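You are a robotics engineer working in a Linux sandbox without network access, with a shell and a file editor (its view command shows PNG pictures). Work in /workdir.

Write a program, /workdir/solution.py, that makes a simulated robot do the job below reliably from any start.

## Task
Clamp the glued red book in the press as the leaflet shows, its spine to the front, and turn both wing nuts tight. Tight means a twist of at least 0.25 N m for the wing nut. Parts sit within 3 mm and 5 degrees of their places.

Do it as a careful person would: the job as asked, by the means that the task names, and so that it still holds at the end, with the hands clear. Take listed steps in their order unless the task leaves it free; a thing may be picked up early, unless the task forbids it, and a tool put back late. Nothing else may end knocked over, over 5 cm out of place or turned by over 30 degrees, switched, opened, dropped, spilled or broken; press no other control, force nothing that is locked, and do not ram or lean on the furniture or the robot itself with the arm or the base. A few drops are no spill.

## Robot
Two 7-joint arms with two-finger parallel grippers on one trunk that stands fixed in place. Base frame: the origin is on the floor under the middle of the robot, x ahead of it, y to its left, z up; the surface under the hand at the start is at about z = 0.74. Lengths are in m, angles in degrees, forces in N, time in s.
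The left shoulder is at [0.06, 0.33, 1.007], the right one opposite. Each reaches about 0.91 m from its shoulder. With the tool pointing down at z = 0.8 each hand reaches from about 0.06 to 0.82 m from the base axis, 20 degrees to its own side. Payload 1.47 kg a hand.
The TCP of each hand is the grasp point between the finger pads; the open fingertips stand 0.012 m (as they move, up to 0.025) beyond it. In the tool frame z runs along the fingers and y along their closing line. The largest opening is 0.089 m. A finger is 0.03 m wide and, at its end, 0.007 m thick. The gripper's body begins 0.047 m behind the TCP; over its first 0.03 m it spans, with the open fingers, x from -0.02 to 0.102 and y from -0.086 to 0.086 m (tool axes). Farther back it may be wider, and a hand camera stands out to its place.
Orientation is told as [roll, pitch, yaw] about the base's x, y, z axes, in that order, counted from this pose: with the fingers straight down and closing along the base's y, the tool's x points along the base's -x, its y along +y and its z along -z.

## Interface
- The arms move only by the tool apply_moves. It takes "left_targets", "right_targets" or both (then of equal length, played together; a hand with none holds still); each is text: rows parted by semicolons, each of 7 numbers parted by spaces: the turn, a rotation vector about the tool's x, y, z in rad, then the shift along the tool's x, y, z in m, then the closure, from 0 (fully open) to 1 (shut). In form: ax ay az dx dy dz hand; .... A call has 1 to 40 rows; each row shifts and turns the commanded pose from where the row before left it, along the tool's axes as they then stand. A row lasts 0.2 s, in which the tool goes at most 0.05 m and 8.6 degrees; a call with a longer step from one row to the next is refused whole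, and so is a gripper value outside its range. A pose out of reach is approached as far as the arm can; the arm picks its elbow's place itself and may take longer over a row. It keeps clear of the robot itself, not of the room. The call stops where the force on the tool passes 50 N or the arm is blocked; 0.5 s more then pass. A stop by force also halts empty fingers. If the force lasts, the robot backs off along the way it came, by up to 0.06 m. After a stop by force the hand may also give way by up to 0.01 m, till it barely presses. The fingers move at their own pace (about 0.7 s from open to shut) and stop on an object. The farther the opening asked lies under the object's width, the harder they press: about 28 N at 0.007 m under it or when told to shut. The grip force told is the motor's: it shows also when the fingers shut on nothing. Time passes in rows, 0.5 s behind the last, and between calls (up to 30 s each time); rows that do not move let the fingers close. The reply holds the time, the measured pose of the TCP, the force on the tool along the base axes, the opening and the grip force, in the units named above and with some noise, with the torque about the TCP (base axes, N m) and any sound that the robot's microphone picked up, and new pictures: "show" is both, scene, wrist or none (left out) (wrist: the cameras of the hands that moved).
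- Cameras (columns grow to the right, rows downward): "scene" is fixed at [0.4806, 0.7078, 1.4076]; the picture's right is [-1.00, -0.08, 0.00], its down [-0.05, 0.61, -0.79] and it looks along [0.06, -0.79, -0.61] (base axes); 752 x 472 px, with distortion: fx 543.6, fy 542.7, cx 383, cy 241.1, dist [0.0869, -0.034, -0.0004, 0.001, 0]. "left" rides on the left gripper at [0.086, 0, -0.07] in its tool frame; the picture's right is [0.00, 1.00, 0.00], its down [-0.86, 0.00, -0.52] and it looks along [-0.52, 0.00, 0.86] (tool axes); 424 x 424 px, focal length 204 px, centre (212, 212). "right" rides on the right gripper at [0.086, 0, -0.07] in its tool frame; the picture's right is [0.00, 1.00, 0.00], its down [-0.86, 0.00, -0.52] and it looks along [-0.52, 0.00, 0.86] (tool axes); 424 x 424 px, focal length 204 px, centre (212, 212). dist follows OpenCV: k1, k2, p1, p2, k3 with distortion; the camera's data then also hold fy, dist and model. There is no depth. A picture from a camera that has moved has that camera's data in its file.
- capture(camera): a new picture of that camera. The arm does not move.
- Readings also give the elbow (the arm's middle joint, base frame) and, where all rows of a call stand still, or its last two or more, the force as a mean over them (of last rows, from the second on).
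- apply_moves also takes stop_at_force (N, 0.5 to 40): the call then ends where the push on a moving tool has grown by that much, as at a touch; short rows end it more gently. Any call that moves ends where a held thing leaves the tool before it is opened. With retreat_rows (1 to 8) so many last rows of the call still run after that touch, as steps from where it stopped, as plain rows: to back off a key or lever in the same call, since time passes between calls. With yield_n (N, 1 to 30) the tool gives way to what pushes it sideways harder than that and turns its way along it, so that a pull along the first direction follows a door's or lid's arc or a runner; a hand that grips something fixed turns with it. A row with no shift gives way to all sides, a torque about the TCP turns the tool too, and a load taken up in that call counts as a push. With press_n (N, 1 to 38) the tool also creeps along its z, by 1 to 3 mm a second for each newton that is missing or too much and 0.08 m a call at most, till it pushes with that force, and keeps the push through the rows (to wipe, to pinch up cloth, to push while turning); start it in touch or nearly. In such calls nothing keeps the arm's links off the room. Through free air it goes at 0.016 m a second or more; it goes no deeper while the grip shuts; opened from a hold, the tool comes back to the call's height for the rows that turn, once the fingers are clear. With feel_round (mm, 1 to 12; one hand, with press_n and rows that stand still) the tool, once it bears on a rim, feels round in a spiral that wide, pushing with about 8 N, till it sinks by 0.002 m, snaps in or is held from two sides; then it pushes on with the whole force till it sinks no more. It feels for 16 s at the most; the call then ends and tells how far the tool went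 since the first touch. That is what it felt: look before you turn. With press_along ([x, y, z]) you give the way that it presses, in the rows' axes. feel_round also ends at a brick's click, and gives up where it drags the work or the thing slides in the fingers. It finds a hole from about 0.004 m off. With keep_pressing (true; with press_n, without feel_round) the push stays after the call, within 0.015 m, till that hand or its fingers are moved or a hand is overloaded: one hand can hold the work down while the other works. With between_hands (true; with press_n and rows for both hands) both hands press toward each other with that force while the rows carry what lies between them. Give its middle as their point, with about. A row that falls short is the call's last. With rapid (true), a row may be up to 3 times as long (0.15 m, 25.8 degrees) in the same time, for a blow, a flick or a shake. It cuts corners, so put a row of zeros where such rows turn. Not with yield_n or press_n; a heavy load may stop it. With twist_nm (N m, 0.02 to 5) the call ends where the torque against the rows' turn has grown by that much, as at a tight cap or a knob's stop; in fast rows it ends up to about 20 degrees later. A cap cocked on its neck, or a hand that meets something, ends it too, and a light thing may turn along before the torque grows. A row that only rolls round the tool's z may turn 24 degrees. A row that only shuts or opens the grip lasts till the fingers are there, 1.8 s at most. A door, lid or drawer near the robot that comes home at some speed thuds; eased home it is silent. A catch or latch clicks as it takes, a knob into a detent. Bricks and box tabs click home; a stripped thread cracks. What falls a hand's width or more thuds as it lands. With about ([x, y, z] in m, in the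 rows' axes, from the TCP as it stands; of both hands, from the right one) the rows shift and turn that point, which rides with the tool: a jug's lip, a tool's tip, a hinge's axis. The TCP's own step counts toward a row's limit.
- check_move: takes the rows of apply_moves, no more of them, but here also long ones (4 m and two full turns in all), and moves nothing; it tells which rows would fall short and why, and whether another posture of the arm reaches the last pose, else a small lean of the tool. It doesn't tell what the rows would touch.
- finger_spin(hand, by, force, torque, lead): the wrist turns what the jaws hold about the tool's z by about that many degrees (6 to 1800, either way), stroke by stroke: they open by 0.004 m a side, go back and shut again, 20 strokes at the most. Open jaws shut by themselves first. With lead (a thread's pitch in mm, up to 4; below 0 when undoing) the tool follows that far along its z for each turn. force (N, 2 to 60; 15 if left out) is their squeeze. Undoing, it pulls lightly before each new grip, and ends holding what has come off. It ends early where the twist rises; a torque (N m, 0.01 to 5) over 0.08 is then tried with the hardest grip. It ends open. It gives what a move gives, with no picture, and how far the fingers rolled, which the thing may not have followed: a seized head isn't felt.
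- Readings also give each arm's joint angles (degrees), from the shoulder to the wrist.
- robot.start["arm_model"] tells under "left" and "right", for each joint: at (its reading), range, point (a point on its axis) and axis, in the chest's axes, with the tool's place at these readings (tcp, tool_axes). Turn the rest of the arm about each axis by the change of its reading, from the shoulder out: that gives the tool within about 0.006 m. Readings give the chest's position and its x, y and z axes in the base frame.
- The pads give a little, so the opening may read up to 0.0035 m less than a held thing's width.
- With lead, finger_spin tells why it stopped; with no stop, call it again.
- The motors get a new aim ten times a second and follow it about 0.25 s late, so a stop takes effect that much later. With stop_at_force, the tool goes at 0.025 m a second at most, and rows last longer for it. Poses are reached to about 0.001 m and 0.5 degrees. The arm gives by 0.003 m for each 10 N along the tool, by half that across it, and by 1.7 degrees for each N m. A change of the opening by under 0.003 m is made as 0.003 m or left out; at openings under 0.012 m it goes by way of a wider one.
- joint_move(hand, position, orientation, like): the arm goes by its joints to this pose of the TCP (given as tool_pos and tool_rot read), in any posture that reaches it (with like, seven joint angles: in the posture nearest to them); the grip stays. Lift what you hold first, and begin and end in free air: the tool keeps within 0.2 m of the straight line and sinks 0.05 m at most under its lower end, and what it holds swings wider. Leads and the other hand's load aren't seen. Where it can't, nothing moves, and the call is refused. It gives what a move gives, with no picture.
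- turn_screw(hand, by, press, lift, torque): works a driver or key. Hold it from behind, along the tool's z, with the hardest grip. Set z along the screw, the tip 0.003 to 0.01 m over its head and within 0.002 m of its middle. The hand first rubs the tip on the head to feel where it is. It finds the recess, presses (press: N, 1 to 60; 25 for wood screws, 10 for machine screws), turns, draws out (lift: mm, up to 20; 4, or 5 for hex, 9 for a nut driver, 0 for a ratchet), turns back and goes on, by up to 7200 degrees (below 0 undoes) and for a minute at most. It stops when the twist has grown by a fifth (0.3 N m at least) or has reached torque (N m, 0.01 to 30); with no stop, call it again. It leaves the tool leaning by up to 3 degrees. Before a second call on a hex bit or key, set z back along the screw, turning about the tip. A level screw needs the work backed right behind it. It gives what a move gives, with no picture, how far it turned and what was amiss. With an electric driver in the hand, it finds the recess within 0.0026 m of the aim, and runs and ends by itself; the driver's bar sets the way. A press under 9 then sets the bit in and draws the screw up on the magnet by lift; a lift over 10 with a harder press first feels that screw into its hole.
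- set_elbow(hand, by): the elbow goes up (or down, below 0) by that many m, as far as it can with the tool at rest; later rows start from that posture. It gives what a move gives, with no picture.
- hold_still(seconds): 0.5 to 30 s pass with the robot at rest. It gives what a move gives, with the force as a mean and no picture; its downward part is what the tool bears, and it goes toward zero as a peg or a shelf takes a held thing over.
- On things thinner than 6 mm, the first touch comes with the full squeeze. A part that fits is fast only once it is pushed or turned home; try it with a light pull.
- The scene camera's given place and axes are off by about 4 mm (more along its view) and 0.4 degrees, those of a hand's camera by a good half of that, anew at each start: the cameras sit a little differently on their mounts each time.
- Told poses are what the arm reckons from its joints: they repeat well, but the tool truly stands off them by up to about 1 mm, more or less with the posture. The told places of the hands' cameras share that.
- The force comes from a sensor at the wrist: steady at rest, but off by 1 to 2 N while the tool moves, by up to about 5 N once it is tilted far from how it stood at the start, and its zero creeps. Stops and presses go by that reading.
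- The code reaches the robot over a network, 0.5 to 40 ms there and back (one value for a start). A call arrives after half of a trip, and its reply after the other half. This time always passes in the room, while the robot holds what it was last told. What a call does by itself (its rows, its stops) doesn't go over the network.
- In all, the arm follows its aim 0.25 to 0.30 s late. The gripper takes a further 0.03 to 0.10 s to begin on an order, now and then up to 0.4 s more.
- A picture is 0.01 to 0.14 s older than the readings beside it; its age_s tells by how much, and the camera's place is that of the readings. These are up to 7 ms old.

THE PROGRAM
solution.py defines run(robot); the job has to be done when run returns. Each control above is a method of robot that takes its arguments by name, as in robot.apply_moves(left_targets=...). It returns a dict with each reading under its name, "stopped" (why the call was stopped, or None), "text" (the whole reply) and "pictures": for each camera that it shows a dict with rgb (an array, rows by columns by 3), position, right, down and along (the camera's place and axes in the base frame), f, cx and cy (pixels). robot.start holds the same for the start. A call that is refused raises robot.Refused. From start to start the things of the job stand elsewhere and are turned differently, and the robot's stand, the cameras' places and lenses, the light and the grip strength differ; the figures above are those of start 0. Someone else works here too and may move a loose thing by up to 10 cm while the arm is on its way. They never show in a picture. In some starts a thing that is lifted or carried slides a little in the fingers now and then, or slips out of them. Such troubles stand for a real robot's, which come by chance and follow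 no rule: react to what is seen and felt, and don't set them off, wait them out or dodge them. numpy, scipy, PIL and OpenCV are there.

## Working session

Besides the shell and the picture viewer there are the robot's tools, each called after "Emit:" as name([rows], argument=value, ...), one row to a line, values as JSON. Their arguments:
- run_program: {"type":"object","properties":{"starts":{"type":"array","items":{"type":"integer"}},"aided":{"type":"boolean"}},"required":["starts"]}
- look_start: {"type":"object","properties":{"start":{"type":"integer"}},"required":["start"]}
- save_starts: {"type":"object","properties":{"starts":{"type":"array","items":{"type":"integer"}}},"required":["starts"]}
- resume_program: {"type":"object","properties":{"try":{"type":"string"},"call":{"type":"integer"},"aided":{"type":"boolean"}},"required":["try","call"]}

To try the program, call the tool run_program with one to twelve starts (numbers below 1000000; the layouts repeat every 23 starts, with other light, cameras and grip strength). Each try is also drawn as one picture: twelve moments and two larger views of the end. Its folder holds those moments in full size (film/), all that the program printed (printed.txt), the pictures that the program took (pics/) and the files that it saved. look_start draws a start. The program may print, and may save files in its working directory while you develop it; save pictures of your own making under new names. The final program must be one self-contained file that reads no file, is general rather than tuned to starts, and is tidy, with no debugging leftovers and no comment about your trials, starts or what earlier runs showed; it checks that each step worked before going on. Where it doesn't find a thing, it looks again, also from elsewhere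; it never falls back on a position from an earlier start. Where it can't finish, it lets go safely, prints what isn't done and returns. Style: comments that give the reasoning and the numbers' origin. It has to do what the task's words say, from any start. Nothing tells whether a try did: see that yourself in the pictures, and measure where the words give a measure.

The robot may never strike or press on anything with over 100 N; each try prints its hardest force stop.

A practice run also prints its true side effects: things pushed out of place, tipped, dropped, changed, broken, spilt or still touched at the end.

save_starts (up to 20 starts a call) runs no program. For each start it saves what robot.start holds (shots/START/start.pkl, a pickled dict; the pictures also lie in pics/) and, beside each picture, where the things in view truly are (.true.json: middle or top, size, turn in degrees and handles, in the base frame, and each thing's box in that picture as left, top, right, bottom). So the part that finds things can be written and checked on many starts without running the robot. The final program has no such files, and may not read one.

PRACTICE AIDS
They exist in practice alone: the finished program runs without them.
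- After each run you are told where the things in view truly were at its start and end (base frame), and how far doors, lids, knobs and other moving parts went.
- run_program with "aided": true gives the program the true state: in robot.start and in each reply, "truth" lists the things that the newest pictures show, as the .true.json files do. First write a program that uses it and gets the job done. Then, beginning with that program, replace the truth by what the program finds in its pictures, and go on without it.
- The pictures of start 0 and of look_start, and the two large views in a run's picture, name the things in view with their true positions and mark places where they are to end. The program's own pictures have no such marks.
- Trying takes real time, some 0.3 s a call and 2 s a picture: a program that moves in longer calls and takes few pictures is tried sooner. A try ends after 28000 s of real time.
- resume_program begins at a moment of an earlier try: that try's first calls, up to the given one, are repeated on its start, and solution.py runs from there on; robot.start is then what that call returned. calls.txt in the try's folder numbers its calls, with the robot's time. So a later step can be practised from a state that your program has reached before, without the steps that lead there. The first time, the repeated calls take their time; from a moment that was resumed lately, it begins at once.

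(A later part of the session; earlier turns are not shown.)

```bash
cd /workdir; cat src/30_vision.py
```

```text
# ---------------------------------------------------------------------------- pictures

# Each material's hue (degrees), saturation and lightness, in logarithms against the grey mat.
TINTS = {'beech': ((-66, -41), (0.17, 0.58), (-0.55, 9)),
         'walnut': ((-44, -16), (0.15, 0.68), (-9, 0.12)),
         'red': ((-20, 15), (0.55, 9), (-9, 9)),
         'brass': ((-88, -60), (0.48, 9), (-9, 9)),
         'mat': ((-999, 999), (-9, 0.13), (-0.9, 9))}


class View:
    """A picture of a hand's camera, with the place it was taken from."""

    def __init__(self, picture, hand):
        axes = np.array([picture['right'], picture['down'], picture['along']]).T
        self.told = hand.base @ pose(np.array(picture['position']) * 1000, Rotation.from_matrix(axes).as_matrix())
        self.hand = hand
        self.gripper = Thing('hand', hand_shape(round(hand.width), False), hand.T)
        self.focal = picture['f']
        self.centre = np.array([picture['cx'], picture['cy']]) - 0.5
        self.rgb = cv2.GaussianBlur(picture['rgb'].astype(np.float32), (0, 0), 0.6)
        self.size = self.rgb.shape[0]
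        self.free = cv2.dilate(self.outline([self.gripper]), np.ones((5, 5), np.uint8)) == 0
        # Mat, floor and gripper are all grey, which undoes the camera's exposure and cast.
        log = np.log(self.rgb + 8)
        grey = log[(abs(log[..., 0] - log[..., 2] + 0.11) < 0.22) & (log[..., 1] > 4) & self.free]
        red, green, blue = np.moveaxis(log - (np.median(grey, 0) if len(grey) > 500 else (4.49, 4.57, 4.6)), 2, 0)
        self.colour = np.degrees(np.arctan2(blue - green, red - green)), np.hypot(blue - green, red - green), green
        self.maps = {}

    def likeness(self, stuff):
        """How much each pixel looks like a material, from 0 to 1."""
        if stuff not in self.maps:
            ramps = [np.clip(np.minimum(v - lo, hi - v) / soft + 0.5, 0, 1)
                     for v, (lo, hi), soft in zip(self.colour, TINTS[stuff], (7, 0.1, 0.3))]
            self.maps[stuff] = np.prod(ramps, axis=0).astype(np.float32)
        return self.maps[stuff]

    @property
    def camera(self):
        return self.told @ self.hand.mount

    def project(self, points):
        c = at(inv(self.camera), points)
        return c[:, :2] / np.maximum(c[:, 2:], 1) * self.focal + self.centre

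    def outline(self, things):
        """Mask of the pixels that these things cover."""
        mask = np.zeros((self.size, self.size), np.uint8)
        for thing in things:
            T = inv(self.camera) @ thing.T
            for solid in thing.shape.solids:
                ends = at(T, [e[:2] for e in solid.edges])
                ends = np.vstack([ends, ends[:, ::-1]])
                a, b = ends[ends[:, 0, 2] > 5].transpose(1, 0, 2)
                if len(a):
                    # Edges that pass the camera are cut off just before it.
                    cut = a + (b - a) * np.minimum(1, (a[:, 2:] - 5) / np.maximum(a[:, 2:] - b[:, 2:], 1e-9))
                    px = (cut[:, :2] / cut[:, 2:] * self.focal + self.centre) * 8
                    cv2.fillConvexPoly(mask, cv2.convexHull(px.round().astype(np.int32)), 1, shift=3)
        return mask

    def has_colour_of(self, thing):
        """Whether the thing's material shows where it should; a washer only mirrors what is round it."""
        stuff, covered = thing.shape.solids[0].stuff, (self.outline([thing]) > 0) & self.free
        return covered.any() and (stuff is None or self.likeness(stuff)[covered].mean() > 0.2)

    def edges_of(self, thing, others):
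        """The points of a thing's edges that should show, and which of them are on its outline."""
        shape, eye = thing.shape, self.camera[:3, 3]
        sight = unit(at(inv(thing.T), eye) - shape.points)
        a, b = (shape.face_a * sight).sum(1), (shape.face_b * sight).sum(1)
        rim = (a > 0) ^ (b > 0)
        # A crease beside a face seen edge on is too near the next edge to be told from it.
        index = np.flatnonzero(rim | shape.crease & (np.minimum(a, b) > 0.2))
        points = at(thing.T, shape.points[index])
        px = self.project(points).round().astype(int)
        ok = ((px > 5) & (px < self.size - 6)).all(1) & (at(inv(self.camera), points)[:, 2] > 25)
        ok[ok] = self.free[px[ok, 1], px[ok, 0]] | ~self.gripper.hides(points[ok], eye, 1)
        for other in {thing, *others}:
            ok[ok] = ~other.hides(points[ok], eye, -0.2)
        return index[ok], rim[index[ok]]

    def match(self, thing, index, rim, reach):
        """Look across each edge, up to reach pixels, for where it lies in the picture.

        Gives the points, the pixels they are off by, how those change as a point moves, and which were found.
        """
        shape, R = thing.shape, thing.T[:3, :3]
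        points = at(thing.T, shape.points[index])
        px = self.project(points)
        slope = np.stack([self.project(points + e * 0.01) - px for e in (X, Y, Z)], axis=2) / 0.01
        along = unit(np.einsum('nij,nj->ni', slope, shape.tangents[index] @ R.T))
        across = along[:, ::-1] * [1, -1]
        gain = np.einsum('ni,nij->nj', across, slope)
        outward = np.where((gain * ((shape.face_a + shape.face_b)[index] @ R.T)).sum(1) < 0, -1, 1)[:, None]
        across, gain = across * outward, gain * outward

        steps = np.arange(-reach - 2, reach + 2.01, 0.5)
        grid = (px[:, None, None] + steps[:, None, None] * across[:, None, None] +
                np.array([-1, 0, 1])[:, None] * along[:, None, None]).astype(np.float32).reshape(len(px), -1, 2)

        def profile(image):
            return cv2.remap(image, grid, None, cv2.INTER_CUBIC).reshape(len(px), len(steps), 3, -1).mean(2)

        rgb = profile(self.rgb)
        step = np.linalg.norm(rgb[:, 2:] - rgb[:, :-2], axis=2)
        before, here, after = step[:, 2:-4], step[:, 3:-3], step[:, 4:-2]
        contrast = here / (rgb[:, 4:-4].mean(2) + 40)
        score = np.sqrt(contrast) * np.exp(-0.5 * (steps[4:-4] / (0.6 * reach)) ** 2)
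        score *= (here > before) & (here >= after) & (contrast > 0.035)
        for stuff in TINTS.keys() & set(shape.stuff[index]):
            # On its outline the thing's own material should end.
            like = profile(self.likeness(stuff))[..., 0]
            chosen = rim & (shape.stuff[index] == stuff)
            score[chosen] *= np.exp(like[:, :-8] - like[:, 8:])[chosen]
        best = np.arange(len(px)), score.argmax(1)
        bend = np.minimum(before[best] - 2 * here[best] + after[best], -1e-6)
        miss = steps[4:-4][best[1]] + 0.25 * (before[best] - after[best]) / bend
        return points, miss, gain, score[best] > 0


def fit(views, free, others, reaches=(6, 4, 2.5, 2), hands=()):
    """Move things until their edges lie on those in the pictures; gives the share of each thing's that do.

    free tells for each thing how far it may be off: three shifts and three turns in its own axes.
    The mounts of the cameras of the given hands are fitted along with them.
    """
    things = list(free)
    start = [t.T for t in things] + [h.mount for h in hands]
    spread = np.concatenate([*free.values(), *[(2.5, 2.5, 5, 0.25, 0.25, 0.25)] * len(hands)])
    moved = np.zeros(len(spread))
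    for reach in reaches:
        rows, misses = [np.zeros((0, len(spread)))], [[]]
        owner, seen = [[]], np.zeros(len(things))
        for view, (i, thing) in itertools.product(views, enumerate(things)):
            index, rim = view.edges_of(thing, [*things, *others])
            seen[i] += len(index)
            if not len(index):
                continue
            points, miss, gain, found = view.match(thing, index, rim, reach)
            J = np.zeros((len(points), len(spread)))
            movers = [(i, thing.T, 1)] + [(len(things) + k, view.camera, -1) for k, h in enumerate(hands) if h is view.hand]
            for k, T, sign in movers:
                J[:, 6 * k:6 * k + 6] = sign * np.c_[gain @ T[:3, :3], np.radians(np.cross(points - T[:3, 3], gain)) @ T[:3, :3]]
            rows.append(J[found])
            misses.append(miss[found])
            owner.append(np.full(found.sum(), i))
        J, miss, owner = np.vstack(rows), np.concatenate(misses), np.concatenate(owner)
        change = np.zeros(len(spread))
        for _ in range(8):
            # Neighbouring points err alike, so each counts as if it were good to a pixel only.
            weight = 1 / (1 + ((miss - J @ change) / (reach / 5)) ** 2)
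            change = np.linalg.solve(J.T @ (J * weight[:, None]) + np.diag(spread ** -2.0),
                                     J.T @ (weight * miss) - moved / spread ** 2)
        moved += change
        poses = [T @ pose_of(m) for T, m in zip(start, moved.reshape(-1, 6))]
        for thing, T in zip(things, poses):
            thing.T = T
        for hand, T in zip(hands, poses[len(things):]):
            hand.mount = T
    close = abs(miss - J @ change) < 0.9
    return [(close & (owner == i)).sum() / (seen[i] + 4) for i in range(len(things))]


def search(view, shape, height, xs, ys, others, yaws, count=3):
    """The likeliest poses, best first, of a shape that stands at a height anywhere in xs by ys.

    The picture is mapped onto a level plane through the thing. There a shift of the thing is
    nearly a shift of its outline, so one correlation tries all places of a tile for one yaw.
    """
    cell = 1.25 if shape.radius < 40 else 3.0
    eye, level = view.camera[:3, 3], height + shape.middle[2]
    half = int((shape.radius * 1.15 + 12) / cell)
    stuffs = TINTS.keys() & {s.stuff for s in shape.solids}
    like = np.max([view.likeness(s) for s in stuffs], axis=0) - 0.5 if stuffs else 0 * view.rgb[..., 0]
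    open_ = (view.free & (view.outline(others) == 0)).astype(np.float32)

    def template(middle, yaw):
        T = pose((*middle, height), turn(Z, yaw))

        def flat(points):
            d = at(T, points) - eye
            return (eye[:2] + d[:, :2] * (level - eye[2]) / d[:, 2:] - middle) / cell + half

        body = np.zeros((2 * half + 1,) * 2, np.uint8)
        for solid in shape.solids:
            cv2.fillConvexPoly(body, cv2.convexHull((flat(solid.corners) * 8).astype(np.int32)), 1, shift=3)
        border = cv2.dilate(body, None, iterations=4) - body
        sight = at(inv(T), eye) - shape.points
        a, b = (shape.face_a * sight).sum(1) > 0, (shape.face_b * sight).sum(1) > 0
        shows = (a ^ b) | (a & b & shape.crease)
        px = flat(shape.points[shows])
        way = unit(flat(shape.points[shows] + shape.tangents[shows]) - px) @ [1, 1j]
        lines = np.zeros(body.shape, complex)
        np.add.at(lines, tuple(np.clip(px.round().astype(int), 0, 2 * half).T[::-1]), -way ** 2 / len(px))
        return np.dstack([body / body.sum() - border / border.sum(), lines.real, lines.imag]).astype(np.float32)

    def tile(middle, span, yaws):
        slide = int(span / cell)
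        ticks = np.arange(-half - slide, half + slide + 1) * cell
        gx, gy = np.meshgrid(middle[0] + ticks, middle[1] + ticks)
        grid = view.project(np.c_[gx.ravel(), gy.ravel(), np.full(gx.size, level)])
        grid = grid.astype(np.float32).reshape(*gx.shape, 2)
        shown, tint, rgb = (cv2.remap(im, grid, None, cv2.INTER_LINEAR) for im in (open_, like, view.rgb))
        if (shown * (tint >= 0))[half:-half, half:-half].sum() < 10:
            return
        # Edges go in by twice their direction, so that it doesn't matter which side is the lighter.
        slope = sum((cv2.Sobel(c, -1, 1, 0) + 1j * cv2.Sobel(c, -1, 0, 1)) ** 2 for c in cv2.split(np.log(rgb + 40)))
        slope = slope / (abs(slope) + 0.25) * cv2.erode(shown, None)
        image = np.dstack([tint * shown, slope.real, slope.imag]).astype(np.float32)
        for yaw in yaws:
            score = cv2.matchTemplate(image, template(middle, yaw), cv2.TM_CCORR)
            for _ in range(count):
                _, top, _, spot = cv2.minMaxLoc(score)
                yield top, middle + (np.array(spot) - slide) * cell, yaw
                cv2.circle(score, spot, int(18 / cell), -1, -1)

    def best_of(found):
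        best = []
        for f in sorted(found, key=lambda f: -f[0]):
            if len(best) < count and all(np.linalg.norm(f[1] - b[1]) > 18 for b in best):
                best.append(f)
        return best

    middles = itertools.product(*[np.linspace(*r, 2 * int(np.ceil(np.ptp(r) / 100)) + 1)[1::2] for r in (xs, ys)])
    best = best_of(f for middle in middles for f in tile(np.array(middle), 50, yaws))
    # The outline of a tall thing changes across a tile, so each find is tried again in a tile of its own.
    for _ in range(2):
        best = best_of(best + [f for _, middle, _ in best for f in tile(middle, 18, yaws)])
    return [(score, pose((*middle, height), turn(Z, yaw))) for score, middle, yaw in best]
```

```bash
cd /workdir; cat src/40_arm.py src/50_bench.py
```

```text
# ---------------------------------------------------------------------------- an arm

DOWN = np.diag([-1.0, 1, -1])
# The wrist gets 649 mm from the shoulder. With the elbow quite straight the arm may bend the
# wrong way and stay so, hence a margin.
REACH = 644


class Trouble(Exception):
    """A step did not go as it should."""


def tool_axes(spin, lean=0, toward=0):
    """Fingers down, spun about the vertical, then leant so that they point toward a bearing."""
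    return turn(turn(Z, toward) @ Y, -lean) @ turn(Z, spin) @ DOWN


def swing_of(R):
    """The rotation vector that leans the fingers from straight down to where they point."""
    return unit(np.cross(-Z, R[:, 2])) * np.degrees(np.arccos(np.clip(-R[2, 2], -1, 1)))


def between(A, B, step, degrees):
    """Evenly spaced poses from A, left out, to B."""
    move = twist_of(inv(A) @ B)
    n = int(max(np.linalg.norm(move[:3]) / step, np.linalg.norm(move[3:]) / degrees)) + 1
    return [A @ pose_of(move * i / n) for i in range(1, n + 1)]


class Hand:
    def __init__(self, robot, side):
        self.robot, self.side, self.sign = robot, side, 1 if side == 'left' else -1
        self.shoulder = np.array(robot.start['chest position']) * 1000 + (60, self.sign * 330, 0)
        self.mount = np.eye(4)            # where the camera truly sits, from where it is told to
        self.base = np.eye(4)             # makes this arm's reckoning agree with the other's
        self.load = self.hold = None      # the thing in the fingers, and its pose in the tool frame
        self.gripped = 0                  # the opening at which the fingers met it
        self.read(robot.start)
        self.aim, self.opening = self.T, FULL_OPEN

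    def read(self, reply):
        def get(name):
            return np.array(reply[f'{self.side}_{name}'])

        axes = Rotation.from_euler('xyz', get('tool_rot'), degrees=True).as_matrix() @ DOWN
        self.T = self.base @ pose(get('tool_pos') * 1000, axes)
        self.width = float(get('gripper_width')) * 1000
        self.force, self.torque, self.joints = get('force'), get('wrist_torque'), get('joint angles')
        if self.load:
            self.load.T = self.T @ self.hold

    # What the arm can reach

    def azimuth(self, T):
        return bearing(T[:3, 3] - self.shoulder)

    def stretch(self, T):
        """Shoulder to wrist: the wrist lies 247 mm behind the TCP and 76 mm to the side."""
        d = T[:3, 3] - self.shoulder
        along = d @ T[:3, 2]
        return np.hypot(np.sqrt(max(d @ d - along ** 2, 0)) - 76, along - 247)

    def eased(self, T, pivot=None, axis=None, reach=REACH + 1.5):
        """The pose, leant away from the shoulder just as far as it takes to reach it."""
        if pivot is None:
            pivot = (T @ self.hold if self.load else T)[:3, 3]
        away = np.cross(T[:3, 2], T[:3, 3] - self.shoulder)
        axis = away if axis is None else axis * np.sign(axis @ away)
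        for degrees in np.arange(0, 60, 0.25):
            U = turned(T, pivot, axis, degrees)
            if self.stretch(U) <= reach:
                break
        return U

    def wind(self, T, near=180):
        """How far the last joint is wound up at a pose: it has about 20 to 340 degrees."""
        upright = Rotation.from_rotvec(-swing_of(T[:3, :3]), degrees=True).as_matrix() @ T[:3, :3]
        return near + wrap(self.sign * (bearing(-upright[:, 0]) - self.azimuth(T)) - near)

    def line(self, A, B):
        """Poses from A to B that spin the way round that the last joint allows."""
        ends = [np.r_[T[:3, 3], swing_of(T[:3, :3]), self.azimuth(T) + self.sign * self.wind(T, near)]
                for T, near in ((A, self.joints[6] + 180), (B, 180))]
        d = ends[1] - ends[0]
        n = int(max(np.linalg.norm(d[:3]) / 30, (np.linalg.norm(d[3:6]) + abs(d[6])) / 7)) + 1
        return [self.eased(pose(e[:3], Rotation.from_rotvec(e[3:6], degrees=True).as_matrix() @ tool_axes(e[6])))
                for e in np.linspace(*ends, n + 1)[1:]]

    # Moving

    def rows(self, poses):
        steps = [twist_of(inv(A) @ B) for A, B in zip([self.aim, *poses], poses)]
        return ';'.join(' '.join(f'{v:.6f}' for v in (*np.radians(s[3:]), *s[:3] / 1000, 1 - self.opening / FULL_OPEN))
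                        for s in steps)

    def play(self, poses, opening=None, **stop):
        """Go through the poses; tells whether the stop asked for came about."""
        self.opening = self.opening if opening is None else min(opening, FULL_OPEN)
        for i in range(0, len(poses), 40):
            part = poses[i:i + 40]
            if self.arrive(self.robot.apply_moves(**{f'{self.side}_targets': self.rows(part)}, **stop), part[-1], bool(stop)):
                return True
        return False

    def arrive(self, reply, T, may_stop=False):
        """Take in the reply to a move toward T; tells whether it was stopped."""
        self.read(reply)
        short = np.linalg.norm((self.T - T)[:3, 3]) > 6 or 'out of reach' in reply['text']
        # Rows add to the commanded pose, which a stop sets back to where the tool is.
        self.aim = self.T if reply['stopped'] or short else T
        if self.load and self.width < self.gripped - 4:
            lost, self.load, lost.T = self.load, None, None
            raise Trouble(f'the {lost.name} slipped out of the fingers')
        if (reply['stopped'] or short) and not (reply['stopped'] and may_stop):
            raise Trouble(f'the {self.side} arm did not get where it should')
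        return bool(reply['stopped'])

    def straight(self, A, B, step=20):
        return [self.eased(T) for T in between(A, B, step, 6)]

    def move(self, T, step=20, **more):
        return self.play(self.straight(self.aim, T, step), **more)

    def feel(self, T, force):
        """Go toward a pose until the hand meets something; tells whether it did."""
        return self.move(T, 2.5, stop_at_force=force)

    def settle(self, T, within):
        """Go to a pose nearby, finely. The joints stick by chance within a millimetre, so come at it anew till it is met."""
        aim = T
        for _ in range(6):
            self.play(self.straight(self.aim, shifted(aim, (-2, 2, 3)), 10) + [shifted(aim, (-2, -2, 3))] * 2 + [aim] * 2)
            off = (T - self.T)[:3, 3]
            if np.linalg.norm(off[:2]) < within:
                break
            aim = shifted(aim, off / 3)

    def grip(self, opening):
        self.play([self.aim], opening)

    def roll(self, degrees, advance=0, **stop):
        """Turn about the fingers' own axis, which may go in longer rows than other turns."""
        shares = np.linspace(0, 1, int(abs(degrees) / 20) + 2)[1:]
        return self.play([self.aim @ pose(Z * advance * s, turn(Z, degrees * s)) for s in shares], **stop)

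    def by_joints(self, T, like):
        """Try a move by the joints to a pose, in the posture nearest to some angles; tells whether it was made."""
        told = inv(self.base) @ T
        angles = Rotation.from_matrix(told[:3, :3] @ DOWN).as_euler('xyz', degrees=True)
        try:
            reply = self.robot.joint_move(hand=self.side, position=(told[:3, 3] / 1000).tolist(),
                                          orientation=angles.tolist(), like=[float(q) for q in like])
        except self.robot.Refused:
            return False
        self.arrive(reply, T)
        return True

    def pose_at(self, joints):
        """The tool's pose at some joint angles, from the arm's model."""
        start = self.robot.start
        model = start['arm_model'][self.side]
        T = pose(np.array(model['tcp']) * 1000, np.array(model['tool_axes']).T)
        for i in reversed(range(7)):
            T = turned(T, np.array(model['point'][i]) * 1000, np.array(model['axis'][i]), joints[i] - model['at'][i])
        return self.base @ pose(np.array(start['chest position']) * 1000, np.array(start['chest axes']).T) @ T

    def unflip(self):
        """Turn the wrist back to the middle of its range, in steps that are short enough to be allowed."""
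        *arm, roll, bend, spin = joints = self.joints
        level = self.T[2, 3]
        for like in np.linspace(joints, [*arm, 0, bend * np.cos(np.radians(roll)), np.clip(roll + spin, -160, 160)], 4)[1:]:
            T = self.pose_at(like)
            self.by_joints(shifted(T, Z * max(0, level - T[2, 3])), like)

    def swing(self, T):
        """Go by the joints to a pose in free air, elbow up and wrist in the middle of its range.

        Long runs of rows let the posture drift, so they are the last resort.
        """
        def made():
            return any(self.by_joints(T, [*shoulder, 110, 0, 50, self.wind(T) - 180])
                       for shoulder in ([15 - self.sign * self.azimuth(T), 10, -15], self.joints[:3]))

        if made():
            return
        if abs(self.joints[4]) > 90:
            self.unflip()
            if made():
                return
        self.play(self.line(self.aim, T))

    def rest(self):
        self.read(self.robot.hold_still(seconds=0.5))

    def look(self):
        self.rest()
        return View(self.robot.capture(camera=self.side)['pictures'][self.side], self)


# ---------------------------------------------------------------------------- knowing the bench

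# How far a thing may be off from where it is thought to be, as shifts and turns in its own axes.
RESTING = (8, 8, 0.2, 0.1, 0.1, 8)
ASKEW = (8, 8, 3, 12, 12, 8)
IN_LOCATORS = (1.5, 1.5, 0.1, 0.03, 0.03, 0.7)
ON_ROD = (0.5, 0.5, 3, 0.1, 0.1, 15)
IN_FINGERS = (0.6, 1, 5, 1.5, 0.5, 0.5)
# The share of a thing's edges that has to be found: for it to count as seen, for a single picture to
# settle where it lies, and for no other explanation to be worth trying.
SEEN, SURE, WELL_SEEN = 0.55, 0.67, 0.78

# Places of the TCP over the bed's frame for the left hand, with spin, lean and its bearing. The first
# three see the bed from three sides, which tells the camera's mount; the others see the hand's side.
LOOKOUTS = [((-90, 120, 205), 60, 20, -70), ((-70, 0, 205), 160, 35, -15), ((-70, -60, 210), 250, 15, 60),
            ((-150, 290, 205), 180, 25, 0), ((-110, 380, 205), 90, 25, -90)]
MORE_LOOKOUTS = [((-190, 90, 205), 150, 25, -30), ((-40, 300, 210), 170, 30, -10), ((-150, 430, 205), 200, 25, 20)]


class Bench:
    """Where things are, and how a hand gets about among them."""

    def __init__(self, robot):
        self.robot = robot
        self.left, self.right = self.hands = Hand(robot, 'left'), Hand(robot, 'right')
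        self.kit, self.bed = Thing('mat', KIT), Thing('bed', BED)
        self.book, self.board = Thing('book', BOOK), Thing('pressing board', BOARD)
        self.bar, self.fence = Thing('cross bar', BAR), Thing('fence', FENCE)
        self.washers = [Thing('washer', WASHER) for _ in SIDES]
        self.nuts = [Thing('wing nut', NUT) for _ in SIDES]
        self.parts = [self.book, self.board, self.bar, self.fence, *self.nuts, *self.washers]
        self.seats = {}                   # the parts that are in the press, in the bed's frame
        self.out = set(self.hands)        # the hands that are not parked

    def things(self, *but):
        return [t for t in (self.kit, self.bed, *self.parts) if t.T is not None and t not in but]

    def obstacles(self, *but):
        return [Thing('room', ROOM, self.kit.T), *self.things(*but)]

    def hand_for(self, part):
        """The kit has fence, book and board on the left, the rest on the right."""
        return self.left if part in (self.fence, self.book, self.board) else self.right

    def on_bed(self, T):
        return inv(self.bed.T) @ T

    # Getting about

    def clear(self, T, opening, margin, but=()):
        """Whether a hand at this pose keeps a margin from everything."""
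        body = Thing('hand', hand_shape(round(opening)), T)
        return not any(body.touches(other, margin) for other in self.obstacles(*but))

    def travel(self, hand, goal, opening=None):
        """Bring a hand to a pose, with the other one out of its way."""
        for other in self.out - {hand}:
            self.park(other)
        self.out.add(hand)
        self.cross(hand, goal, opening)

    def cross(self, hand, goal, opening=None):
        """Up, across and down. A move by the joints may sag 50 mm, so it starts that far over the rods."""
        body = hand_shape(round(hand.width)).corners
        if hand.load:
            body = np.vstack([body, at(hand.hold, hand.load.shape.corners)])
        hang = -min((body @ T[2, :3]).min() for T in [hand.aim, *hand.line(hand.aim, goal)])
        level = self.kit.place[2] + ROD_TOP + 52 + hang
        A, B = (shifted(T, Z * max(0, level - T[2, 3])) for T in (hand.aim, goal))
        if A[2, 3] > hand.aim[2, 3] + 5:
            hand.move(A)
        hand.swing(hand.eased(B))
        if B[2, 3] > goal[2, 3] + 1 or opening not in (None, hand.opening):
            hand.move(goal, opening=opening)

    def park(self, hand):
        """Aside of the kit and high, where the other arm has the whole bench to itself."""
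        self.cross(hand, pose(hand.shoulder + (320, hand.sign * 120, 20), tool_axes(hand.sign * 90)))
        self.out.discard(hand)

    def look_from(self, hand, lookout):
        (x, y, z), spin, lean, toward = lookout
        self.travel(hand, pose(at(self.kit.T, (x, hand.sign * y, z)), tool_axes(hand.sign * spin, lean, hand.sign * toward)),
                    None if hand.load else FULL_OPEN)
        return hand.look()

    # Finding things

    def survey(self):
        """Find the press, calibrate both cameras on it, and find the parts."""
        self.kit.T = self.guess_press()
        self.park(self.left)
        taken = {}
        for hand in (self.right, self.left):
            views = taken[hand] = [self.look_from(hand, lookout) for lookout in LOOKOUTS]
            T = self.calibrate(hand, views)
            if self.bed.T is None:
                self.kit.T = self.bed.T = T
            else:
                hand.base = self.kit.T @ inv(T)
                hand.T, hand.aim = hand.base @ hand.T, hand.base @ hand.aim
                for view in views:
                    view.told, view.gripper.T = hand.base @ view.told, hand.base @ view.gripper.T
        for part in self.parts:
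            hand = self.hand_for(part)
            ys = sorted((hand.sign * 480, hand.sign * -60))
            for i in (3, 4, 0, 1):
                if self.spot(part, taken[hand][i], (-280, 110), ys, taken[hand]):
                    break

    def guess_press(self):
        """The bed roughly: in the first pictures, else from higher up. The mat lies on the table at 740."""
        views = [View(self.robot.start['pictures'][hand.side], hand) for hand in self.hands]
        for hand in (*self.hands, None):
            found = [f for view in views
                     for f in search(view, BED, 740 + MAT_THICK, (480, 880), (-300, 300), [], range(-18, 19, 6), 1)]
            score, T = max(found, key=lambda f: f[0], default=(0, None))
            if score > 0.45:
                return T
            if hand:
                hand.swing(pose((430, hand.sign * 200, 1120), tool_axes(hand.sign * 20, 15)))
                views = [hand.look()]
        raise Trouble('the press is not in sight')

    def calibrate(self, hand, views):
        """Fit the camera's mount so that all views agree on one pose of bed and mat; gives that pose."""
        x, y, z = self.kit.place
        guesses = [f for view in views[:3]
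                   for f in search(view, BED, z, (x - 100, x + 100), (y - 100, y + 100), [], range(-18, 19, 3), 2)]
        for _, T in sorted(guesses, key=lambda f: -f[0]):
            station, hand.mount = Thing('station', STATION, T), np.eye(4)
            share, = fit(views, {station: (20, 20, 2, 0.05, 0.05, 5)}, self.things(self.kit, self.bed),
                         (12, 8, 5, 3, 2, 2), [hand])
            if share > 0.65:
                return station.T
        raise Trouble(f'the {hand.side} camera does not make out the press')

    def tops(self, part, xs, ys):
        """The tops within xs by ys of the mat's frame that a part may lie on: height, and extent in x and y."""
        big = self.things(part, self.fence, *self.nuts, *self.washers)
        for corners in [TABLE.corners] + [at(inv(self.kit.T) @ t.T, s.corners) for t in big for s in t.shape.solids]:
            low, high = np.clip([corners.min(0)[:2], corners.max(0)[:2]], *np.c_[xs, ys])
            if (high - low > max(15, part.shape.radius / 2)).all():
                top = at(self.kit.T, [(x, y, corners[:, 2].max()) for x, y in rectangle(*np.c_[low, high])])
                yield top[:, 2].mean(), *np.c_[top.min(0), top.max(0)][:2]

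    def may_lie(self, trial, part):
        """Whether a part could lie so: borne from below, and neither in something nor one with its twin."""
        others = self.obstacles(part)
        slack = 1.5 + trial.shape.radius * np.linalg.norm(trial.T[:2, 2])
        return any(t.holds(trial.place, slack) for t in others) and not any(
            t.holds(trial.place + Z * slack, 0) or trial.touches(t, -3) or
            t.upright is part.upright and np.linalg.norm(t.place - trial.place) < 18 for t in others)

    def spot(self, part, view, xs, ys, views=()):
        """Search a picture for a part, upright or fallen, within xs by ys of the mat's frame; tells whether it is there.

        A find is tested in all the given views. One view alone can't tell a tilt, and has to fit better.
        """
        others, best = self.things(part), 0
        spreads, enough = ((RESTING, ASKEW), SEEN) if len(views) > 1 else ([RESTING], SURE)
        for shape in (part.upright, *FALLEN.get(part.upright, ())):
            half = 180 if shape in TUMBLED_NUTS else 90
            yaws = [0] if shape is WASHER else np.arange(-half, half, np.clip(600 // shape.radius, 5, 15))
            finds = []
            for level, *extent in self.tops(part, xs, ys):
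                higher = [t for t in others if t is not self.kit and at(t.T, t.shape.middle)[2] > level]
                finds += search(view, shape, level, *extent, higher, yaws)
            for spread, (score, T) in itertools.product(spreads, sorted(finds, key=lambda f: -f[0])[:8]):
                if score < 0.3 or spread is ASKEW and best > WELL_SEEN:
                    continue
                trial = Thing(part.name, shape, T)
                share, = fit(views or [view], {trial: spread}, others, (9, 6, 4, 2.5, 2))
                # The more freedom a fit has, the less it proves.
                share -= 0.1 * (spread is ASKEW)
                merit = share + (score - 0.6) / 4
                if share > enough and merit > best and view.has_colour_of(trial) and self.may_lie(trial, part):
                    best, part.shape, part.T = merit, shape, trial.T
            if best > WELL_SEEN:
                break
        return best > 0

    @staticmethod
    def resting(part):
        """RESTING for a part whichever of its faces is down."""
        return np.abs(np.reshape(RESTING, (2, 3)) @ np.eye(3)[np.argsort(abs(part.T[2, :3]), kind='stable')]).ravel()

    def best_fit(self, view, part, guesses, spread):
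        """Fit a part from one guess after another, till one fits well; gives the best share."""
        best = -1
        for guess in guesses:
            trial = Thing(part.name, part.shape, guess)
            share, = fit([view], {trial: spread}, self.things(part))
            if share > best + 0.06:
                best, part.T = share, trial.T
            if best > WELL_SEEN:
                break
        return best

    def follow(self, part, view):
        """Refine a part's pose in a picture, or search that for it; tells whether it is seen."""
        last, part.T = part.T, None
        trial = Thing(part.name, part.shape, last)
        if fit([view], {trial: self.resting(trial)}, self.things())[0] > SURE:
            part.T = trial.T
            return True
        x, y, _ = (inv(self.kit.T) @ last)[:3, 3]
        return self.spot(part, view, (x - 130, x + 130), (y - 130, y + 130))

    def find(self, *parts):
        """Look for parts all over the bench: from two lookouts, then from more, then with the other hand."""
        for part in parts:
            part.T = None
        for hand in sorted(self.hands, key=lambda hand: hand is not self.hand_for(parts[0])):
            views = []
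            for lookout in LOOKOUTS[3:] + LOOKOUTS[:2] + MORE_LOOKOUTS:
                views.append(self.look_from(hand, lookout))
                fresh = views if len(views) == 2 else views[2:][-1:]
                parts = [part for part in parts
                         if not any(self.spot(part, view, (-300, 150), (-520, 520), views) for view in fresh)]
                if not parts:
                    return
        raise Trouble(f'the {parts[0].name} is nowhere to be seen')

    def find_missing(self):
        for hand in self.hands:
            missing = [part for part in self.parts if part.T is None and self.hand_for(part) is hand]
            if missing:
                self.find(*missing)

    def watch_press(self, view):
        """Take the bed's pose anew: it has play, and each posture of an arm reckons a little differently."""
        fit([view], {self.bed: IN_LOCATORS}, self.things(self.bed), (4, 2.5, 2))
        for part, seat in self.seats.items():
            part.T = self.bed.T @ seat
```

```bash
cd /workdir; cat src/60_job.py
```

```text
# ---------------------------------------------------------------------------- taking and placing

def pinch(width, corner, lean, toward):
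    """The tool, camera on top, with the lowest corners of its fingers either side of a point."""
    axes = tool_axes(toward + 180, lean, toward)
    return pose(corner - axes @ (-HALF_FINGER, 0, tip_beyond(width)), axes)


def angle_between(A, B):
    return np.linalg.norm(twist_of(inv(A) @ B)[3:])


class Fitter(Bench):
    """Takes parts up and sets them down by sight and touch."""

    def holding(self, hand, part, T, grip, reach=REACH - 2):
        """The tool's pose for a part at T. Out of reach, a long part is pitched about its length."""
        return hand.eased(T @ grip, T[:3, 3], T[:3, 1] if part.shape.radius > 40 else None, reach)

    def plan(self, hand, part, width, grips, over, seat, pitch):
        """The best grip that can be taken where the part lies and brought to its seat, and an opening."""
        yaws = range(0, 360, 10 if part.shape is WASHER else 180)
        options = []
        for grip, cost in grips:
            there = self.holding(hand, part, over, grip)
            pitched = angle_between(there, over @ grip)
            for yaw in yaws if pitched <= pitch else ():
                lying = part.T @ pose(axes=turn(Z, yaw))
                here = self.holding(hand, part, lying, grip)
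                skew, wound = angle_between(here, lying @ grip), abs(hand.wind(here) - 180)
                if skew <= 15 and wound < 140:
                    options += [(cost + 2 * pitched + 3 * skew + wound / 40 + 60 / play, grip, lying, here,
                                 shifted(there, (seat - over)[:3, 3]), width + play) for play in (24, 10)]
        for _, grip, lying, here, there, opening in sorted(options, key=lambda o: o[0]):
            # The fingers come within 1.5 mm of what the part rests on, so the check is made a little higher.
            here, there = shifted(here, Z * 4), shifted(there, Z * 4)
            if self.clear(here, opening, 3.5) and self.clear(here, width, 2, [part]) and self.clear(there, width + 10, 2, [part]):
                part.T = lying
                return grip, opening
        raise Trouble(f'the {part.name} lies where the hand cannot take it')

    def take(self, hand, part, width, plan):
        """Look at the part from above, go down round it, look again, and grip it."""
        upright = part.shape is part.upright
        for _ in range(5):
            if part.T is None:
                self.find(part)
            if (part.shape is part.upright) != upright:
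                raise Trouble(f'the {part.name} does not lie the way it did')
            grip, opening = plan()
            planned = part.T

            def stayed():
                return (self.follow(part, hand.look()) and np.linalg.norm(part.place - planned[:3, 3]) < 5 and
                        angle_between(part.T, planned) < 12)

            self.travel(hand, shifted(self.holding(hand, part, part.T, grip), Z * 60), opening)
            if not stayed():
                continue
            goal = self.holding(hand, part, part.T, grip)
            if hand.move(goal, 5, stop_at_force=7):
                # A touch this late is only the mat under the fingertips.
                if hand.T[2, 3] > goal[2, 3] + 2.5:
                    raise Trouble(f'the fingers met something beside the {part.name}')
                hand.move(shifted(hand.T, Z * 1.5))
            if not stayed():
                continue
            goal = self.holding(hand, part, part.T, grip)
            if np.linalg.norm((goal - hand.T)[:2, 3]) > 1.2:
                hand.settle(shifted(goal, Z * (hand.aim[2, 3] - goal[2, 3])), 1)
            # Where a part can only be had right at the ground, the fingertips feel for that.
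            if not self.clear(shifted(goal, -Z), width, 0, [part]):
                hand.grip(width + 8)
                hand.feel(shifted(hand.aim, Z * -5), 3)
            hand.grip(0)
            if abs(hand.width - width) < 4:
                return self.hold(hand, part, grip)
            hand.grip(opening)
        raise Trouble(f'the {part.name} could not be gripped')

    def hold(self, hand, part, grip):
        """The pads centre a part and square it; the other ways it stays as it lay."""
        off = twist_of(inv(hand.T) @ part.T @ grip) * (1, 0, 1, 0, 1, 0)
        hand.load, hand.hold, hand.gripped = part, pose_of(off) @ inv(grip), hand.width
        self.origin = part.T

    def watch_load(self, hand):
        """See the press and the load in one picture, so that the camera's errors cancel."""
        view, part = hand.look(), hand.load
        self.watch_press(view)
        # It may have slid between the pads, or swivelled about their closing line.
        guesses = [hand.T @ pose(axes=turn(Y, swivel)) @ hand.hold @ pose(-Z * slide)
                   for swivel in (0, -8, 8, -16, 16) for slide in (0, 4, 8, 12)]
        # Less of a load shows than of a part on the bench, and its sides only edge on.
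        if self.best_fit(view, part, guesses, IN_FINGERS) < 0.75 * SEEN:
            part.T = guesses[0]
            self.put_back(hand)
            raise Trouble(f'the {part.name} was not where it should be in the fingers')
        hand.hold = inv(hand.T) @ part.T

    def present(self, hand, seat, within):
        """Carry the load to a pose in the bed's frame, and trim it by sight."""
        def goal():
            return self.holding(hand, hand.load, self.bed.T @ seat, inv(hand.hold))

        self.travel(hand, goal())
        for _ in range(3):
            self.watch_load(hand)
            off = np.linalg.norm((goal() - hand.T)[:3, 3])
            hand.settle(goal(), within)
            if off < 4:
                break

    def lower(self, hand, height, force=4):
        """Lower the load till it bears, at most to a little under a height; gives the height reached."""
        hand.feel(shifted(hand.aim, Z * (height - 3 - self.on_bed(hand.load.T)[2, 3])), force)
        return self.on_bed(hand.load.T)[2, 3]

    def let_go(self, hand, rise=45):
        hand.load = None
        hand.grip(hand.width + 12)
        hand.move(shifted(hand.aim, Z * rise))

    def put_back(self, hand):
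        """Set the load down where it was taken, by feel, since it may hang lower than it did."""
        self.travel(hand, self.holding(hand, hand.load, shifted(self.origin, Z * 45), inv(hand.hold)))
        self.lower(hand, self.on_bed(self.origin)[2, 3])
        self.let_go(hand)

    def inspect(self, hand, part, seat, within=2.5):
        """See that a part sits at a place, by default well within the 3 mm and 5 degrees allowed."""
        view, part.T = hand.look(), self.bed.T @ seat
        self.watch_press(view)
        part.T = self.bed.T @ seat
        # A nut may have turned by any amount, and the turn of a round part is of no account.
        guesses = [part.T @ pose(axes=turn(Z, yaw)) for yaw in (range(0, 180, 20) if part.shape is NUT else [0])]
        share = self.best_fit(view, part, guesses, ON_ROD if part.shape is NUT else self.resting(part))
        off = twist_of(inv(seat) @ self.on_bed(part.T))
        if share < SEEN:
            part.T = None
            raise Trouble(f'the {part.name} is not seen at its place')
        if np.linalg.norm(off[:3]) > within or part.shape not in (WASHER, NUT) and np.linalg.norm(off[3:]) > 1.2 * within:
            raise Trouble(f'the {part.name} is off its place')

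    def confirm(self, hand, part, seat):
        self.seats.pop(part, None)
        self.inspect(hand, part, seat)
        self.seats[part] = self.on_bed(part.T)

    def bring_long(self, part, width, height, seat, lift, pitch):
        """Take fence, board or bar from its own end of the bench and hold it over its seat."""
        hand = self.hand_for(part)
        if not hand.load:
            grips = [(pinch(width, np.array([0, hand.sign * (offset + 15 * np.cos(np.radians(2 * lean))), height]),
                            lean, -hand.sign * 90), offset / 8 + abs(lean - 30) / 4)
                     for lean in (30, 38, 45, 20, 10) for offset in (0, 20, 40, 60) if offset < part.shape.high[1] / 2]
            self.take(hand, part, width, lambda: self.plan(hand, part, width, grips, self.bed.T @ shifted(seat, Z * lift),
                                                           self.bed.T @ seat, pitch))
        self.present(hand, shifted(seat, Z * lift), 0.35 if part is self.bar else 0.7)
        return hand

    def bring_round(self, part, width, heights, side, seat_height):
        """Take a washer or nut and hold it over a rod."""
        hand = self.hand_for(part)
        heading = hand.azimuth(self.bed.T @ pose((0, side * ROD_Y, 0))) - bearing(self.bed.T[:3, 0])
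        over = pose((0, side * ROD_Y, ROD_TOP + 4), turn(Z, heading - 90))
        if not hand.load:
            grips = [(pinch(width, Z * height, lean, 90), abs(lean - 40) / 4 + 2 * height)
                     for lean in (40, 45, 50, 55, 35) for height in heights]
            self.take(hand, part, width, lambda: self.plan(hand, part, width, grips, self.bed.T @ over,
                                                           self.bed.T @ shifted(over, Z * (seat_height - ROD_TOP - 4)), 0.1))
        # Right over the rod it would hide the rod, so it is looked at a little short of there.
        self.present(hand, over @ pose((0, -35, 10)), 1)
        goal = self.holding(hand, part, self.bed.T @ over, inv(hand.hold))
        hand.move(shifted(goal, Z * 10))
        if hand.feel(goal, 4):
            raise Trouble(f'the {part.name} hangs lower than it seemed to')
        hand.settle(goal, 0.35)
        return hand, over


# ---------------------------------------------------------------------------- the leaflet's steps

# Asked is 0.25 N m. This leaves room for the sensor's error, and is far from what strips a thread.
TIGHT = 0.45
MISHAPS = 8


class Job(Fitter):

    def __init__(self, robot):
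        super().__init__(robot)
        self.down, self.tight = set(), False

    def to_do(self):
        """The steps that are not done, in the leaflet's order."""
        steps = [('fence in its slot', self.fit_fence, self.fence in self.seats),
                 ('book on the bed', self.lay_book, self.book in self.seats),
                 ('pressing board on the book', self.lay_board, self.board in self.seats),
                 ('cross bar on the rods', self.fit_bar, self.bar in self.seats)]
        for what, step, parts, done in (('washer on its rod', self.fit_washer, self.washers, self.seats),
                                        ('wing nut on its rod', self.start_nut, self.nuts, self.seats),
                                        ('wing nut run down', self.run_down, self.nuts, self.down)):
            steps += [(f'{side} {what}', functools.partial(step, i), parts[i] in done) for i, side in enumerate(('left', 'right'))]
        steps.append(('wing nuts tight', self.tighten, self.tight))
        return [(name, step) for name, step, done in steps if not done]

    def raise_fence(self):
        """A lying fence offers only its edges. Laid to jut out over the bed's front, it offers its faces."""
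        fence, jutting = self.fence, pose((BED_FRONT + 4.5, 0, BED_TOP))
        hand = self.bring_long(fence, 32, 1.5, jutting, 8, 8)
        self.lower(hand, BED_TOP)
        self.let_go(hand)
        self.inspect(hand, fence, jutting)
        # The fingers slope by 20 degrees to keep the knuckles off the mat, and tip the fence up as they shut.
        tipped = fence.T @ turned(pose((16, 0, 4), turn(Y, -90)), (16, 0, 0), Y, 20)
        grip = pinch(8, Z * 23, 25, -90)
        self.travel(hand, tipped @ shifted(grip, Z * 35), 38)
        if hand.move(tipped @ grip, 4, stop_at_force=5):
            raise Trouble('the fingers did not get round the fence')
        hand.grip(0)
        if abs(hand.width - 8) > 4:
            raise Trouble('the fingers did not get the fence by its faces')
        fence.shape, fence.T = FENCE, tipped
        self.hold(hand, fence, grip)

    def fit_fence(self):
        if self.fence.shape is LYING_FENCE:
            self.raise_fence()
        seat = pose((SLOT_X, 0, SLOT_FLOOR))
        hand = self.bring_long(self.fence, 8, 15, seat, 12 + 6, 10)
        if self.lower(hand, SLOT_FLOOR) > BED_TOP - 3:
            raise Trouble('the fence missed its slot')
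        self.let_go(hand)
        self.confirm(hand, self.fence, seat)

    def lay_book(self):
        """Fore edge down on the bed, spine on the lower finger, finger out; then a push toward the fence."""
        hand, book = self.left, self.book
        if book.shape is LYING_BOOK:
            lying = self.on_bed(book.T)
            if abs(lying[2, 3] - BED_TOP) > 3 or abs(wrap(bearing(lying[:3, 0]), 180)) > 20:
                raise Trouble('the book lies flat, wider than the hand opens')
            # It can only have come to lie so from the hand, which held it spine to the front.
            book.shape, book.T = BOOK, book.T @ pose(axes=turn(Z, 180 * (lying[0, 0] < 0))) @ LYING_BOOK.own
        seat = pose((FENCE_FACE, 0, BED_TOP + 12), turn(Y, -90))
        grip = pinch(24, Z * 86, 25, -90)

        def fingertip(opening, x, z):
            """The tool with the foremost corner of its lower pad at a place in the bed's frame."""
            axes = (tilted @ grip)[:3, :3]
            corner = (-HALF_FINGER, -opening / 2 * np.sign(axes[2, 1]), tip_beyond(opening))
            return bed @ pose((x, 0, z) - axes @ corner, axes)

        bed = self.bed.T
        for slope in (20, 25, 30, 35, 40):
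            tilted = turned(shifted(seat, X * (30 - FENCE_FACE)), (30, 0, BED_TOP), Y, slope)
            low = BED_TOP - 3 - 13 * np.tan(np.radians(slope))
            if all(self.clear(fingertip(50, x, low), 50, 3, [book]) for x in (-62, -75, -90)):
                break
        else:
            raise Trouble('there is no room for the hand in front of the press')

        if hand.load or angle_between(book.T, self.bed.T @ seat) > 45:
            if not hand.load:
                self.take(hand, book, 24, lambda: (grip, 48))
            self.present(hand, shifted(tilted, Z * 10), 0.7)
            self.lower(hand, tilted[2, 3], 3)
            bed, hand.load, book.T = self.bed.T, None, self.bed.T @ seat
            hand.grip(34)
            hand.move(fingertip(50, -62, low), 3, opening=50)
            hand.move(fingertip(50, -90, low))
            hand.move(fingertip(0, -90, BED_TOP + 12), opening=0)
        else:
            self.travel(hand, fingertip(0, min(-90, at(self.on_bed(book.T), Z * BOOK_WIDE)[0] - 15), BED_TOP + 12), 0)

        # The fence is loose in its slot and tips at a touch too light to feel. So the first push
        # stays short by more than the arm can err, and a look from above tells what is missing.
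        spine = FENCE_FACE - BOOK_WIDE - 2
        for _ in range(4):
            hand.feel(fingertip(0, spine, BED_TOP + 12), 6)
            hand.move(shifted(hand.aim, X * -15))
            self.travel(hand, self.bed.T @ pose((10, 30, 160), tool_axes(90, 30, -90)), FULL_OPEN)
            self.inspect(hand, book, seat, 8)
            gap = FENCE_FACE - at(self.on_bed(book.T), [(0, -60, 0), (0, 60, 0)])[:, 0].max()
            if gap < 1.3:
                return self.confirm(hand, book, seat)
            spine += gap - 0.5
            self.travel(hand, fingertip(0, -90, BED_TOP + 12), 0)
        raise Trouble('the book does not go up to the fence')

    def lay_board(self):
        seat = pose((0.5, 0, BOOK_TOP))
        hand = self.bring_long(self.board, 35.5, 12, seat, 8, 8)
        self.lower(hand, BOOK_TOP)
        self.let_go(hand)
        self.confirm(hand, self.board, seat)

    def fit_bar(self):
        seat = pose((0, 0, BOARD_TOP))
        hand = self.bring_long(self.bar, 38, 3, seat, ROD_TOP + 4 - BOARD_TOP, 2)
        self.lower(hand, BOARD_TOP)
        self.let_go(hand)
        self.confirm(hand, self.bar, seat)

    def fit_washer(self, index):
        washer, side = self.washers[index], SIDES[index]
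        hand, over = self.bring_round(washer, 30, (-5.5, -2.5, 0.5), side, BAR_TOP + 5.5)
        self.lower(hand, BAR_TOP, 3)
        if at(self.on_bed(hand.T), (-HALF_FINGER, 0, tip_beyond(30)))[2] > BAR_TOP + 2.5:
            raise Trouble('the washer missed its rod')
        self.let_go(hand, 25)
        self.confirm(hand, washer, shifted(over, Z * (BAR_TOP - over[2, 3])))

    def pinch_wings(self, hand, nut):
        """The grip on a tumbled nut's wing tips: upright, down to the ground, and the camera on the side its top points to."""
        own = nut.T @ nut.shape.own
        across, ground = np.cross(Z, own[:3, 1]), at(nut.T, nut.shape.corners)[:, 2].min()
        tips = np.r_[at(own, Z * 18.7)[:2], ground]
        for spin, rise in itertools.product((180, 0), np.arange(-2, 10, 0.5)):
            axes = tool_axes(bearing(across * np.sign(across @ own[:3, 2])) + spin)
            T = hand.eased(pose(tips + Z * (tip_beyond(52) + rise), axes), tips)
            if abs(hand.wind(T) - 180) < 145 and all(self.clear(T, opening, 0.2, [nut]) for opening in (52, 66)):
                return inv(nut.T) @ T, 66
        raise Trouble(f'the {nut.name} lies where the hand cannot take it')

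    def stand_nut(self, nut):
        """Tip a nut toward upright by as far as the hand can lean, and set it on the open mat.

        One go takes it from its back to its side, the next to within 45 degrees of upright, from where
        it falls on its foot. Where the wrist only allows the other grip, a go just turns it round.
        """
        hand = self.hand_for(nut)
        for _ in range(5):
            if not hand.load:
                if nut.shape is NUT and nut.T[2, 2] > 0.98:
                    return
                self.take(hand, nut, 52, lambda: self.pinch_wings(hand, nut))
            top = (hand.hold @ nut.shape.own)[:3, 2]
            lean = np.clip(np.degrees(np.arctan2(top[0], -top[2])), 0, 57)
            for x, y, toward in itertools.product((-135, 15), (-270, -220, -320, -170, -370), (0, -30, 30, -60, 60)):
                place = at(self.kit.T, (x, y, 0))
                T = pinch(52, place, lean, hand.azimuth(pose(place)) + toward + (0 if lean else 110))
                if (not any(Thing('room', ELBOW_ROOM, pose(place)).touches(t, 0) for t in self.obstacles(nut)) and
                        hand.stretch(T) < REACH and self.clear(shifted(T, Z * 4), 66, 3, [nut])):
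                    break
            else:
                raise Trouble(f'there is no room to stand the {nut.name} up')
            # Pressed on the mat it would swivel out of the pinch, so it is let go just over it.
            hang = max(0, place[2] - at(T @ hand.hold, nut.shape.corners)[:, 2].min())
            self.travel(hand, shifted(T, Z * (hang + 25)))
            hand.feel(shifted(T, Z * (hang + 3)), 3)
            self.let_go(hand)
            self.find(nut)
        raise Trouble(f'the {nut.name} does not stay upright')

    def start_nut(self, index):
        nut, side = self.nuts[index], SIDES[index]
        self.down.discard(nut)
        if nut.shape is not NUT or nut.T[2, 2] < 0.98 and not self.hand_for(nut).load:
            self.stand_nut(nut)
        hand, over = self.bring_round(nut, 20.8, [1.5], side, ROD_TOP - 1.2)
        self.lower(hand, ROD_TOP - 1.2, 3)
        if not hand.feel(shifted(hand.aim, Z * 4), 3):
            raise Trouble('the nut did not catch the thread')
        self.let_go(hand, 35)
        self.confirm(hand, nut, shifted(over, Z * (ROD_TOP - 1.2 - over[2, 3])))

    # Turning the nuts

    def over_nut(self, hand, nut, spin, width, gap):
        """The tool upright round a nut, or leant just enough to reach it, its tips a gap over the washer's side."""
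        middle = at(nut.T, Z * 10)
        axes = hand.eased(pose(middle + Z * 18, tool_axes(spin)), middle, reach=REACH - 2)[:3, :3]
        dip = 17 * np.linalg.norm(axes[:2, 2])
        return pose(middle + axes[:, 2] * (10 - gap - dip - tip_beyond(width)), axes)

    def hand_at(self, nut):
        """The hand that is out already, if it reaches the nut upright; else the nearer one."""
        T = pose(nut.place + Z * 30, DOWN)
        return min(self.hands, key=lambda hand: max(hand.stretch(T), REACH - 2) - 0.01 * (hand in self.out))

    def screw(self, nut, degrees):
        """Book-keeping: a nut has been turned clockwise."""
        self.seats[nut] = self.seats[nut] @ pose(-Z * PITCH * degrees / 360, turn(Z, -degrees))
        nut.T = self.bed.T @ self.seats[nut]

    def watch_nut(self, hand, nut):
        """Go over a nut and see how its wings stand and how far down it is."""
        above = self.over_nut(hand, nut, hand.azimuth(nut.T) + 180, 66, 40)
        self.travel(hand, above, 66)
        self.confirm(hand, nut, self.seats[nut])

    @staticmethod
    def straddle(hand, T):
        hand.play(hand.line(hand.aim, shifted(T, Z * 35)))
        if hand.move(T, 5, stop_at_force=7):
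            raise Trouble('the fingers met something beside a nut')

    def run_down(self, index):
        nut = self.nuts[index]
        hand = self.hand_at(nut)
        self.watch_nut(hand, nut)
        left = (self.seats[nut][2, 3] - WASHER_TOP - 0.5) / PITCH * 360
        end = hand.azimuth(nut.T) + 180 - 95
        first = True
        while left > 5:
            start = end + 110 + wrap(bearing(nut.T[:3, 1]) - 27 - end - 110, 180)
            degrees = min(start - end - 10, left)
            T = self.over_nut(hand, nut, start, 28, 5)
            if first:
                self.straddle(hand, T)
            else:
                hand.roll(-(start - spin))
            first = False
            hand.grip(28)
            met = hand.roll(degrees + 10, PITCH * degrees / 360, twist_nm=0.3)
            hand.grip(66)
            spin = start - degrees - 10
            self.screw(nut, degrees)
            left -= degrees
            if met:
                break
        self.down.add(nut)

    def twist_nut(self, nut):
        """Tighten a nut in short strokes with the fingers shut on its hub; gives how far it turned."""
        hand = self.hand_at(nut)
        self.watch_nut(hand, nut)
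        middle, total = hand.azimuth(nut.T) + 180, 0
        for stroke in range(12):
            spin = middle + 35 + wrap(bearing(nut.T[:3, 1]) - 15 - middle - 35, 180)
            T = turned(self.over_nut(hand, nut, spin - 35, 20.8, 3), nut.place, Z, 35)
            if stroke == 0:
                self.straddle(hand, T)
            else:
                hand.play(hand.line(hand.aim, T))
            hand.settle(T, 0.5)
            slack = hand.torque[2]
            hand.grip(0)
            if abs(hand.width - 20.8) > 4:
                raise Trouble('the fingers did not close on the hub of a nut')
            begun = hand.T

            def wound(degrees):
                return hand.eased(shifted(turned(begun, nut.place, Z, -degrees), -Z * PITCH * degrees / 360))

            hand.play([wound(a) for a in range(3, 73, 3)], twist_nm=0.3)
            # A stop takes the load off the hand, so the twist is built up anew in small steps and read at rest.
            for degrees in np.arange(angle_between(begun, hand.T) + 1, 77, 1.5):
                hand.play([wound(degrees)] * 3)
                if abs(hand.torque[2] - slack) > TIGHT:
                    break
            tight = abs(hand.torque[2] - slack) > TIGHT
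            degrees = max(0, angle_between(begun, hand.T) - 9)
            hand.grip(66)
            self.screw(nut, degrees)
            total += degrees
            if tight:
                return total
        raise Trouble('a wing nut does not get tight')

    def tighten(self):
        """In turn, since the bar rocks on the batten, until one is still tight after the other's turn."""
        for n, nut in zip(range(8), itertools.cycle(self.nuts[::-1])):
            if self.twist_nut(nut) < 25 and n > 1:
                self.tight = True
                return
        raise Trouble('the wing nuts do not stay tight')

    # When things go wrong

    def back_off(self):
        """Lift a load clear; an empty hand opens, draws back the way its fingers point, and will look anew."""
        for hand in self.out:
            with self.trying():
                if not hand.load:
                    for part in self.parts:
                        if part not in self.seats and self.hand_for(part) is hand:
                            part.T = None
                    hand.grip(max(hand.opening, hand.width + 12))
                hand.move(shifted(hand.aim, 30 * (Z if hand.load else -hand.aim[:3, 2])), 5)

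    @contextlib.contextmanager
    def trying(self):
        try:
            yield
        except (Trouble, self.robot.Refused) as trouble:
            print(f'Mishap: {trouble}')

    def work(self):
        """Do the first step that isn't done, over and over; each step begins by looking."""
        for _ in range(MISHAPS):
            with self.trying():
                if self.bed.T is None:
                    self.survey()
                while self.to_do():
                    self.find_missing()
                    self.to_do()[0][1]()
                return
            self.back_off()

    def leave(self):
        """Put back what is still in hand, and take the hands away."""
        for hand in list(self.out):
            if hand.load:
                with self.trying():
                    self.put_back(hand)
            with self.trying():
                self.park(hand)


def run(robot):
    job = Job(robot)
    job.work()
    job.leave()
    missing = [name for name, _ in job.to_do()]
    print('Not done: ' + ', '.join(missing) if missing else 'The book is clamped and both wing nuts are tight.')
```

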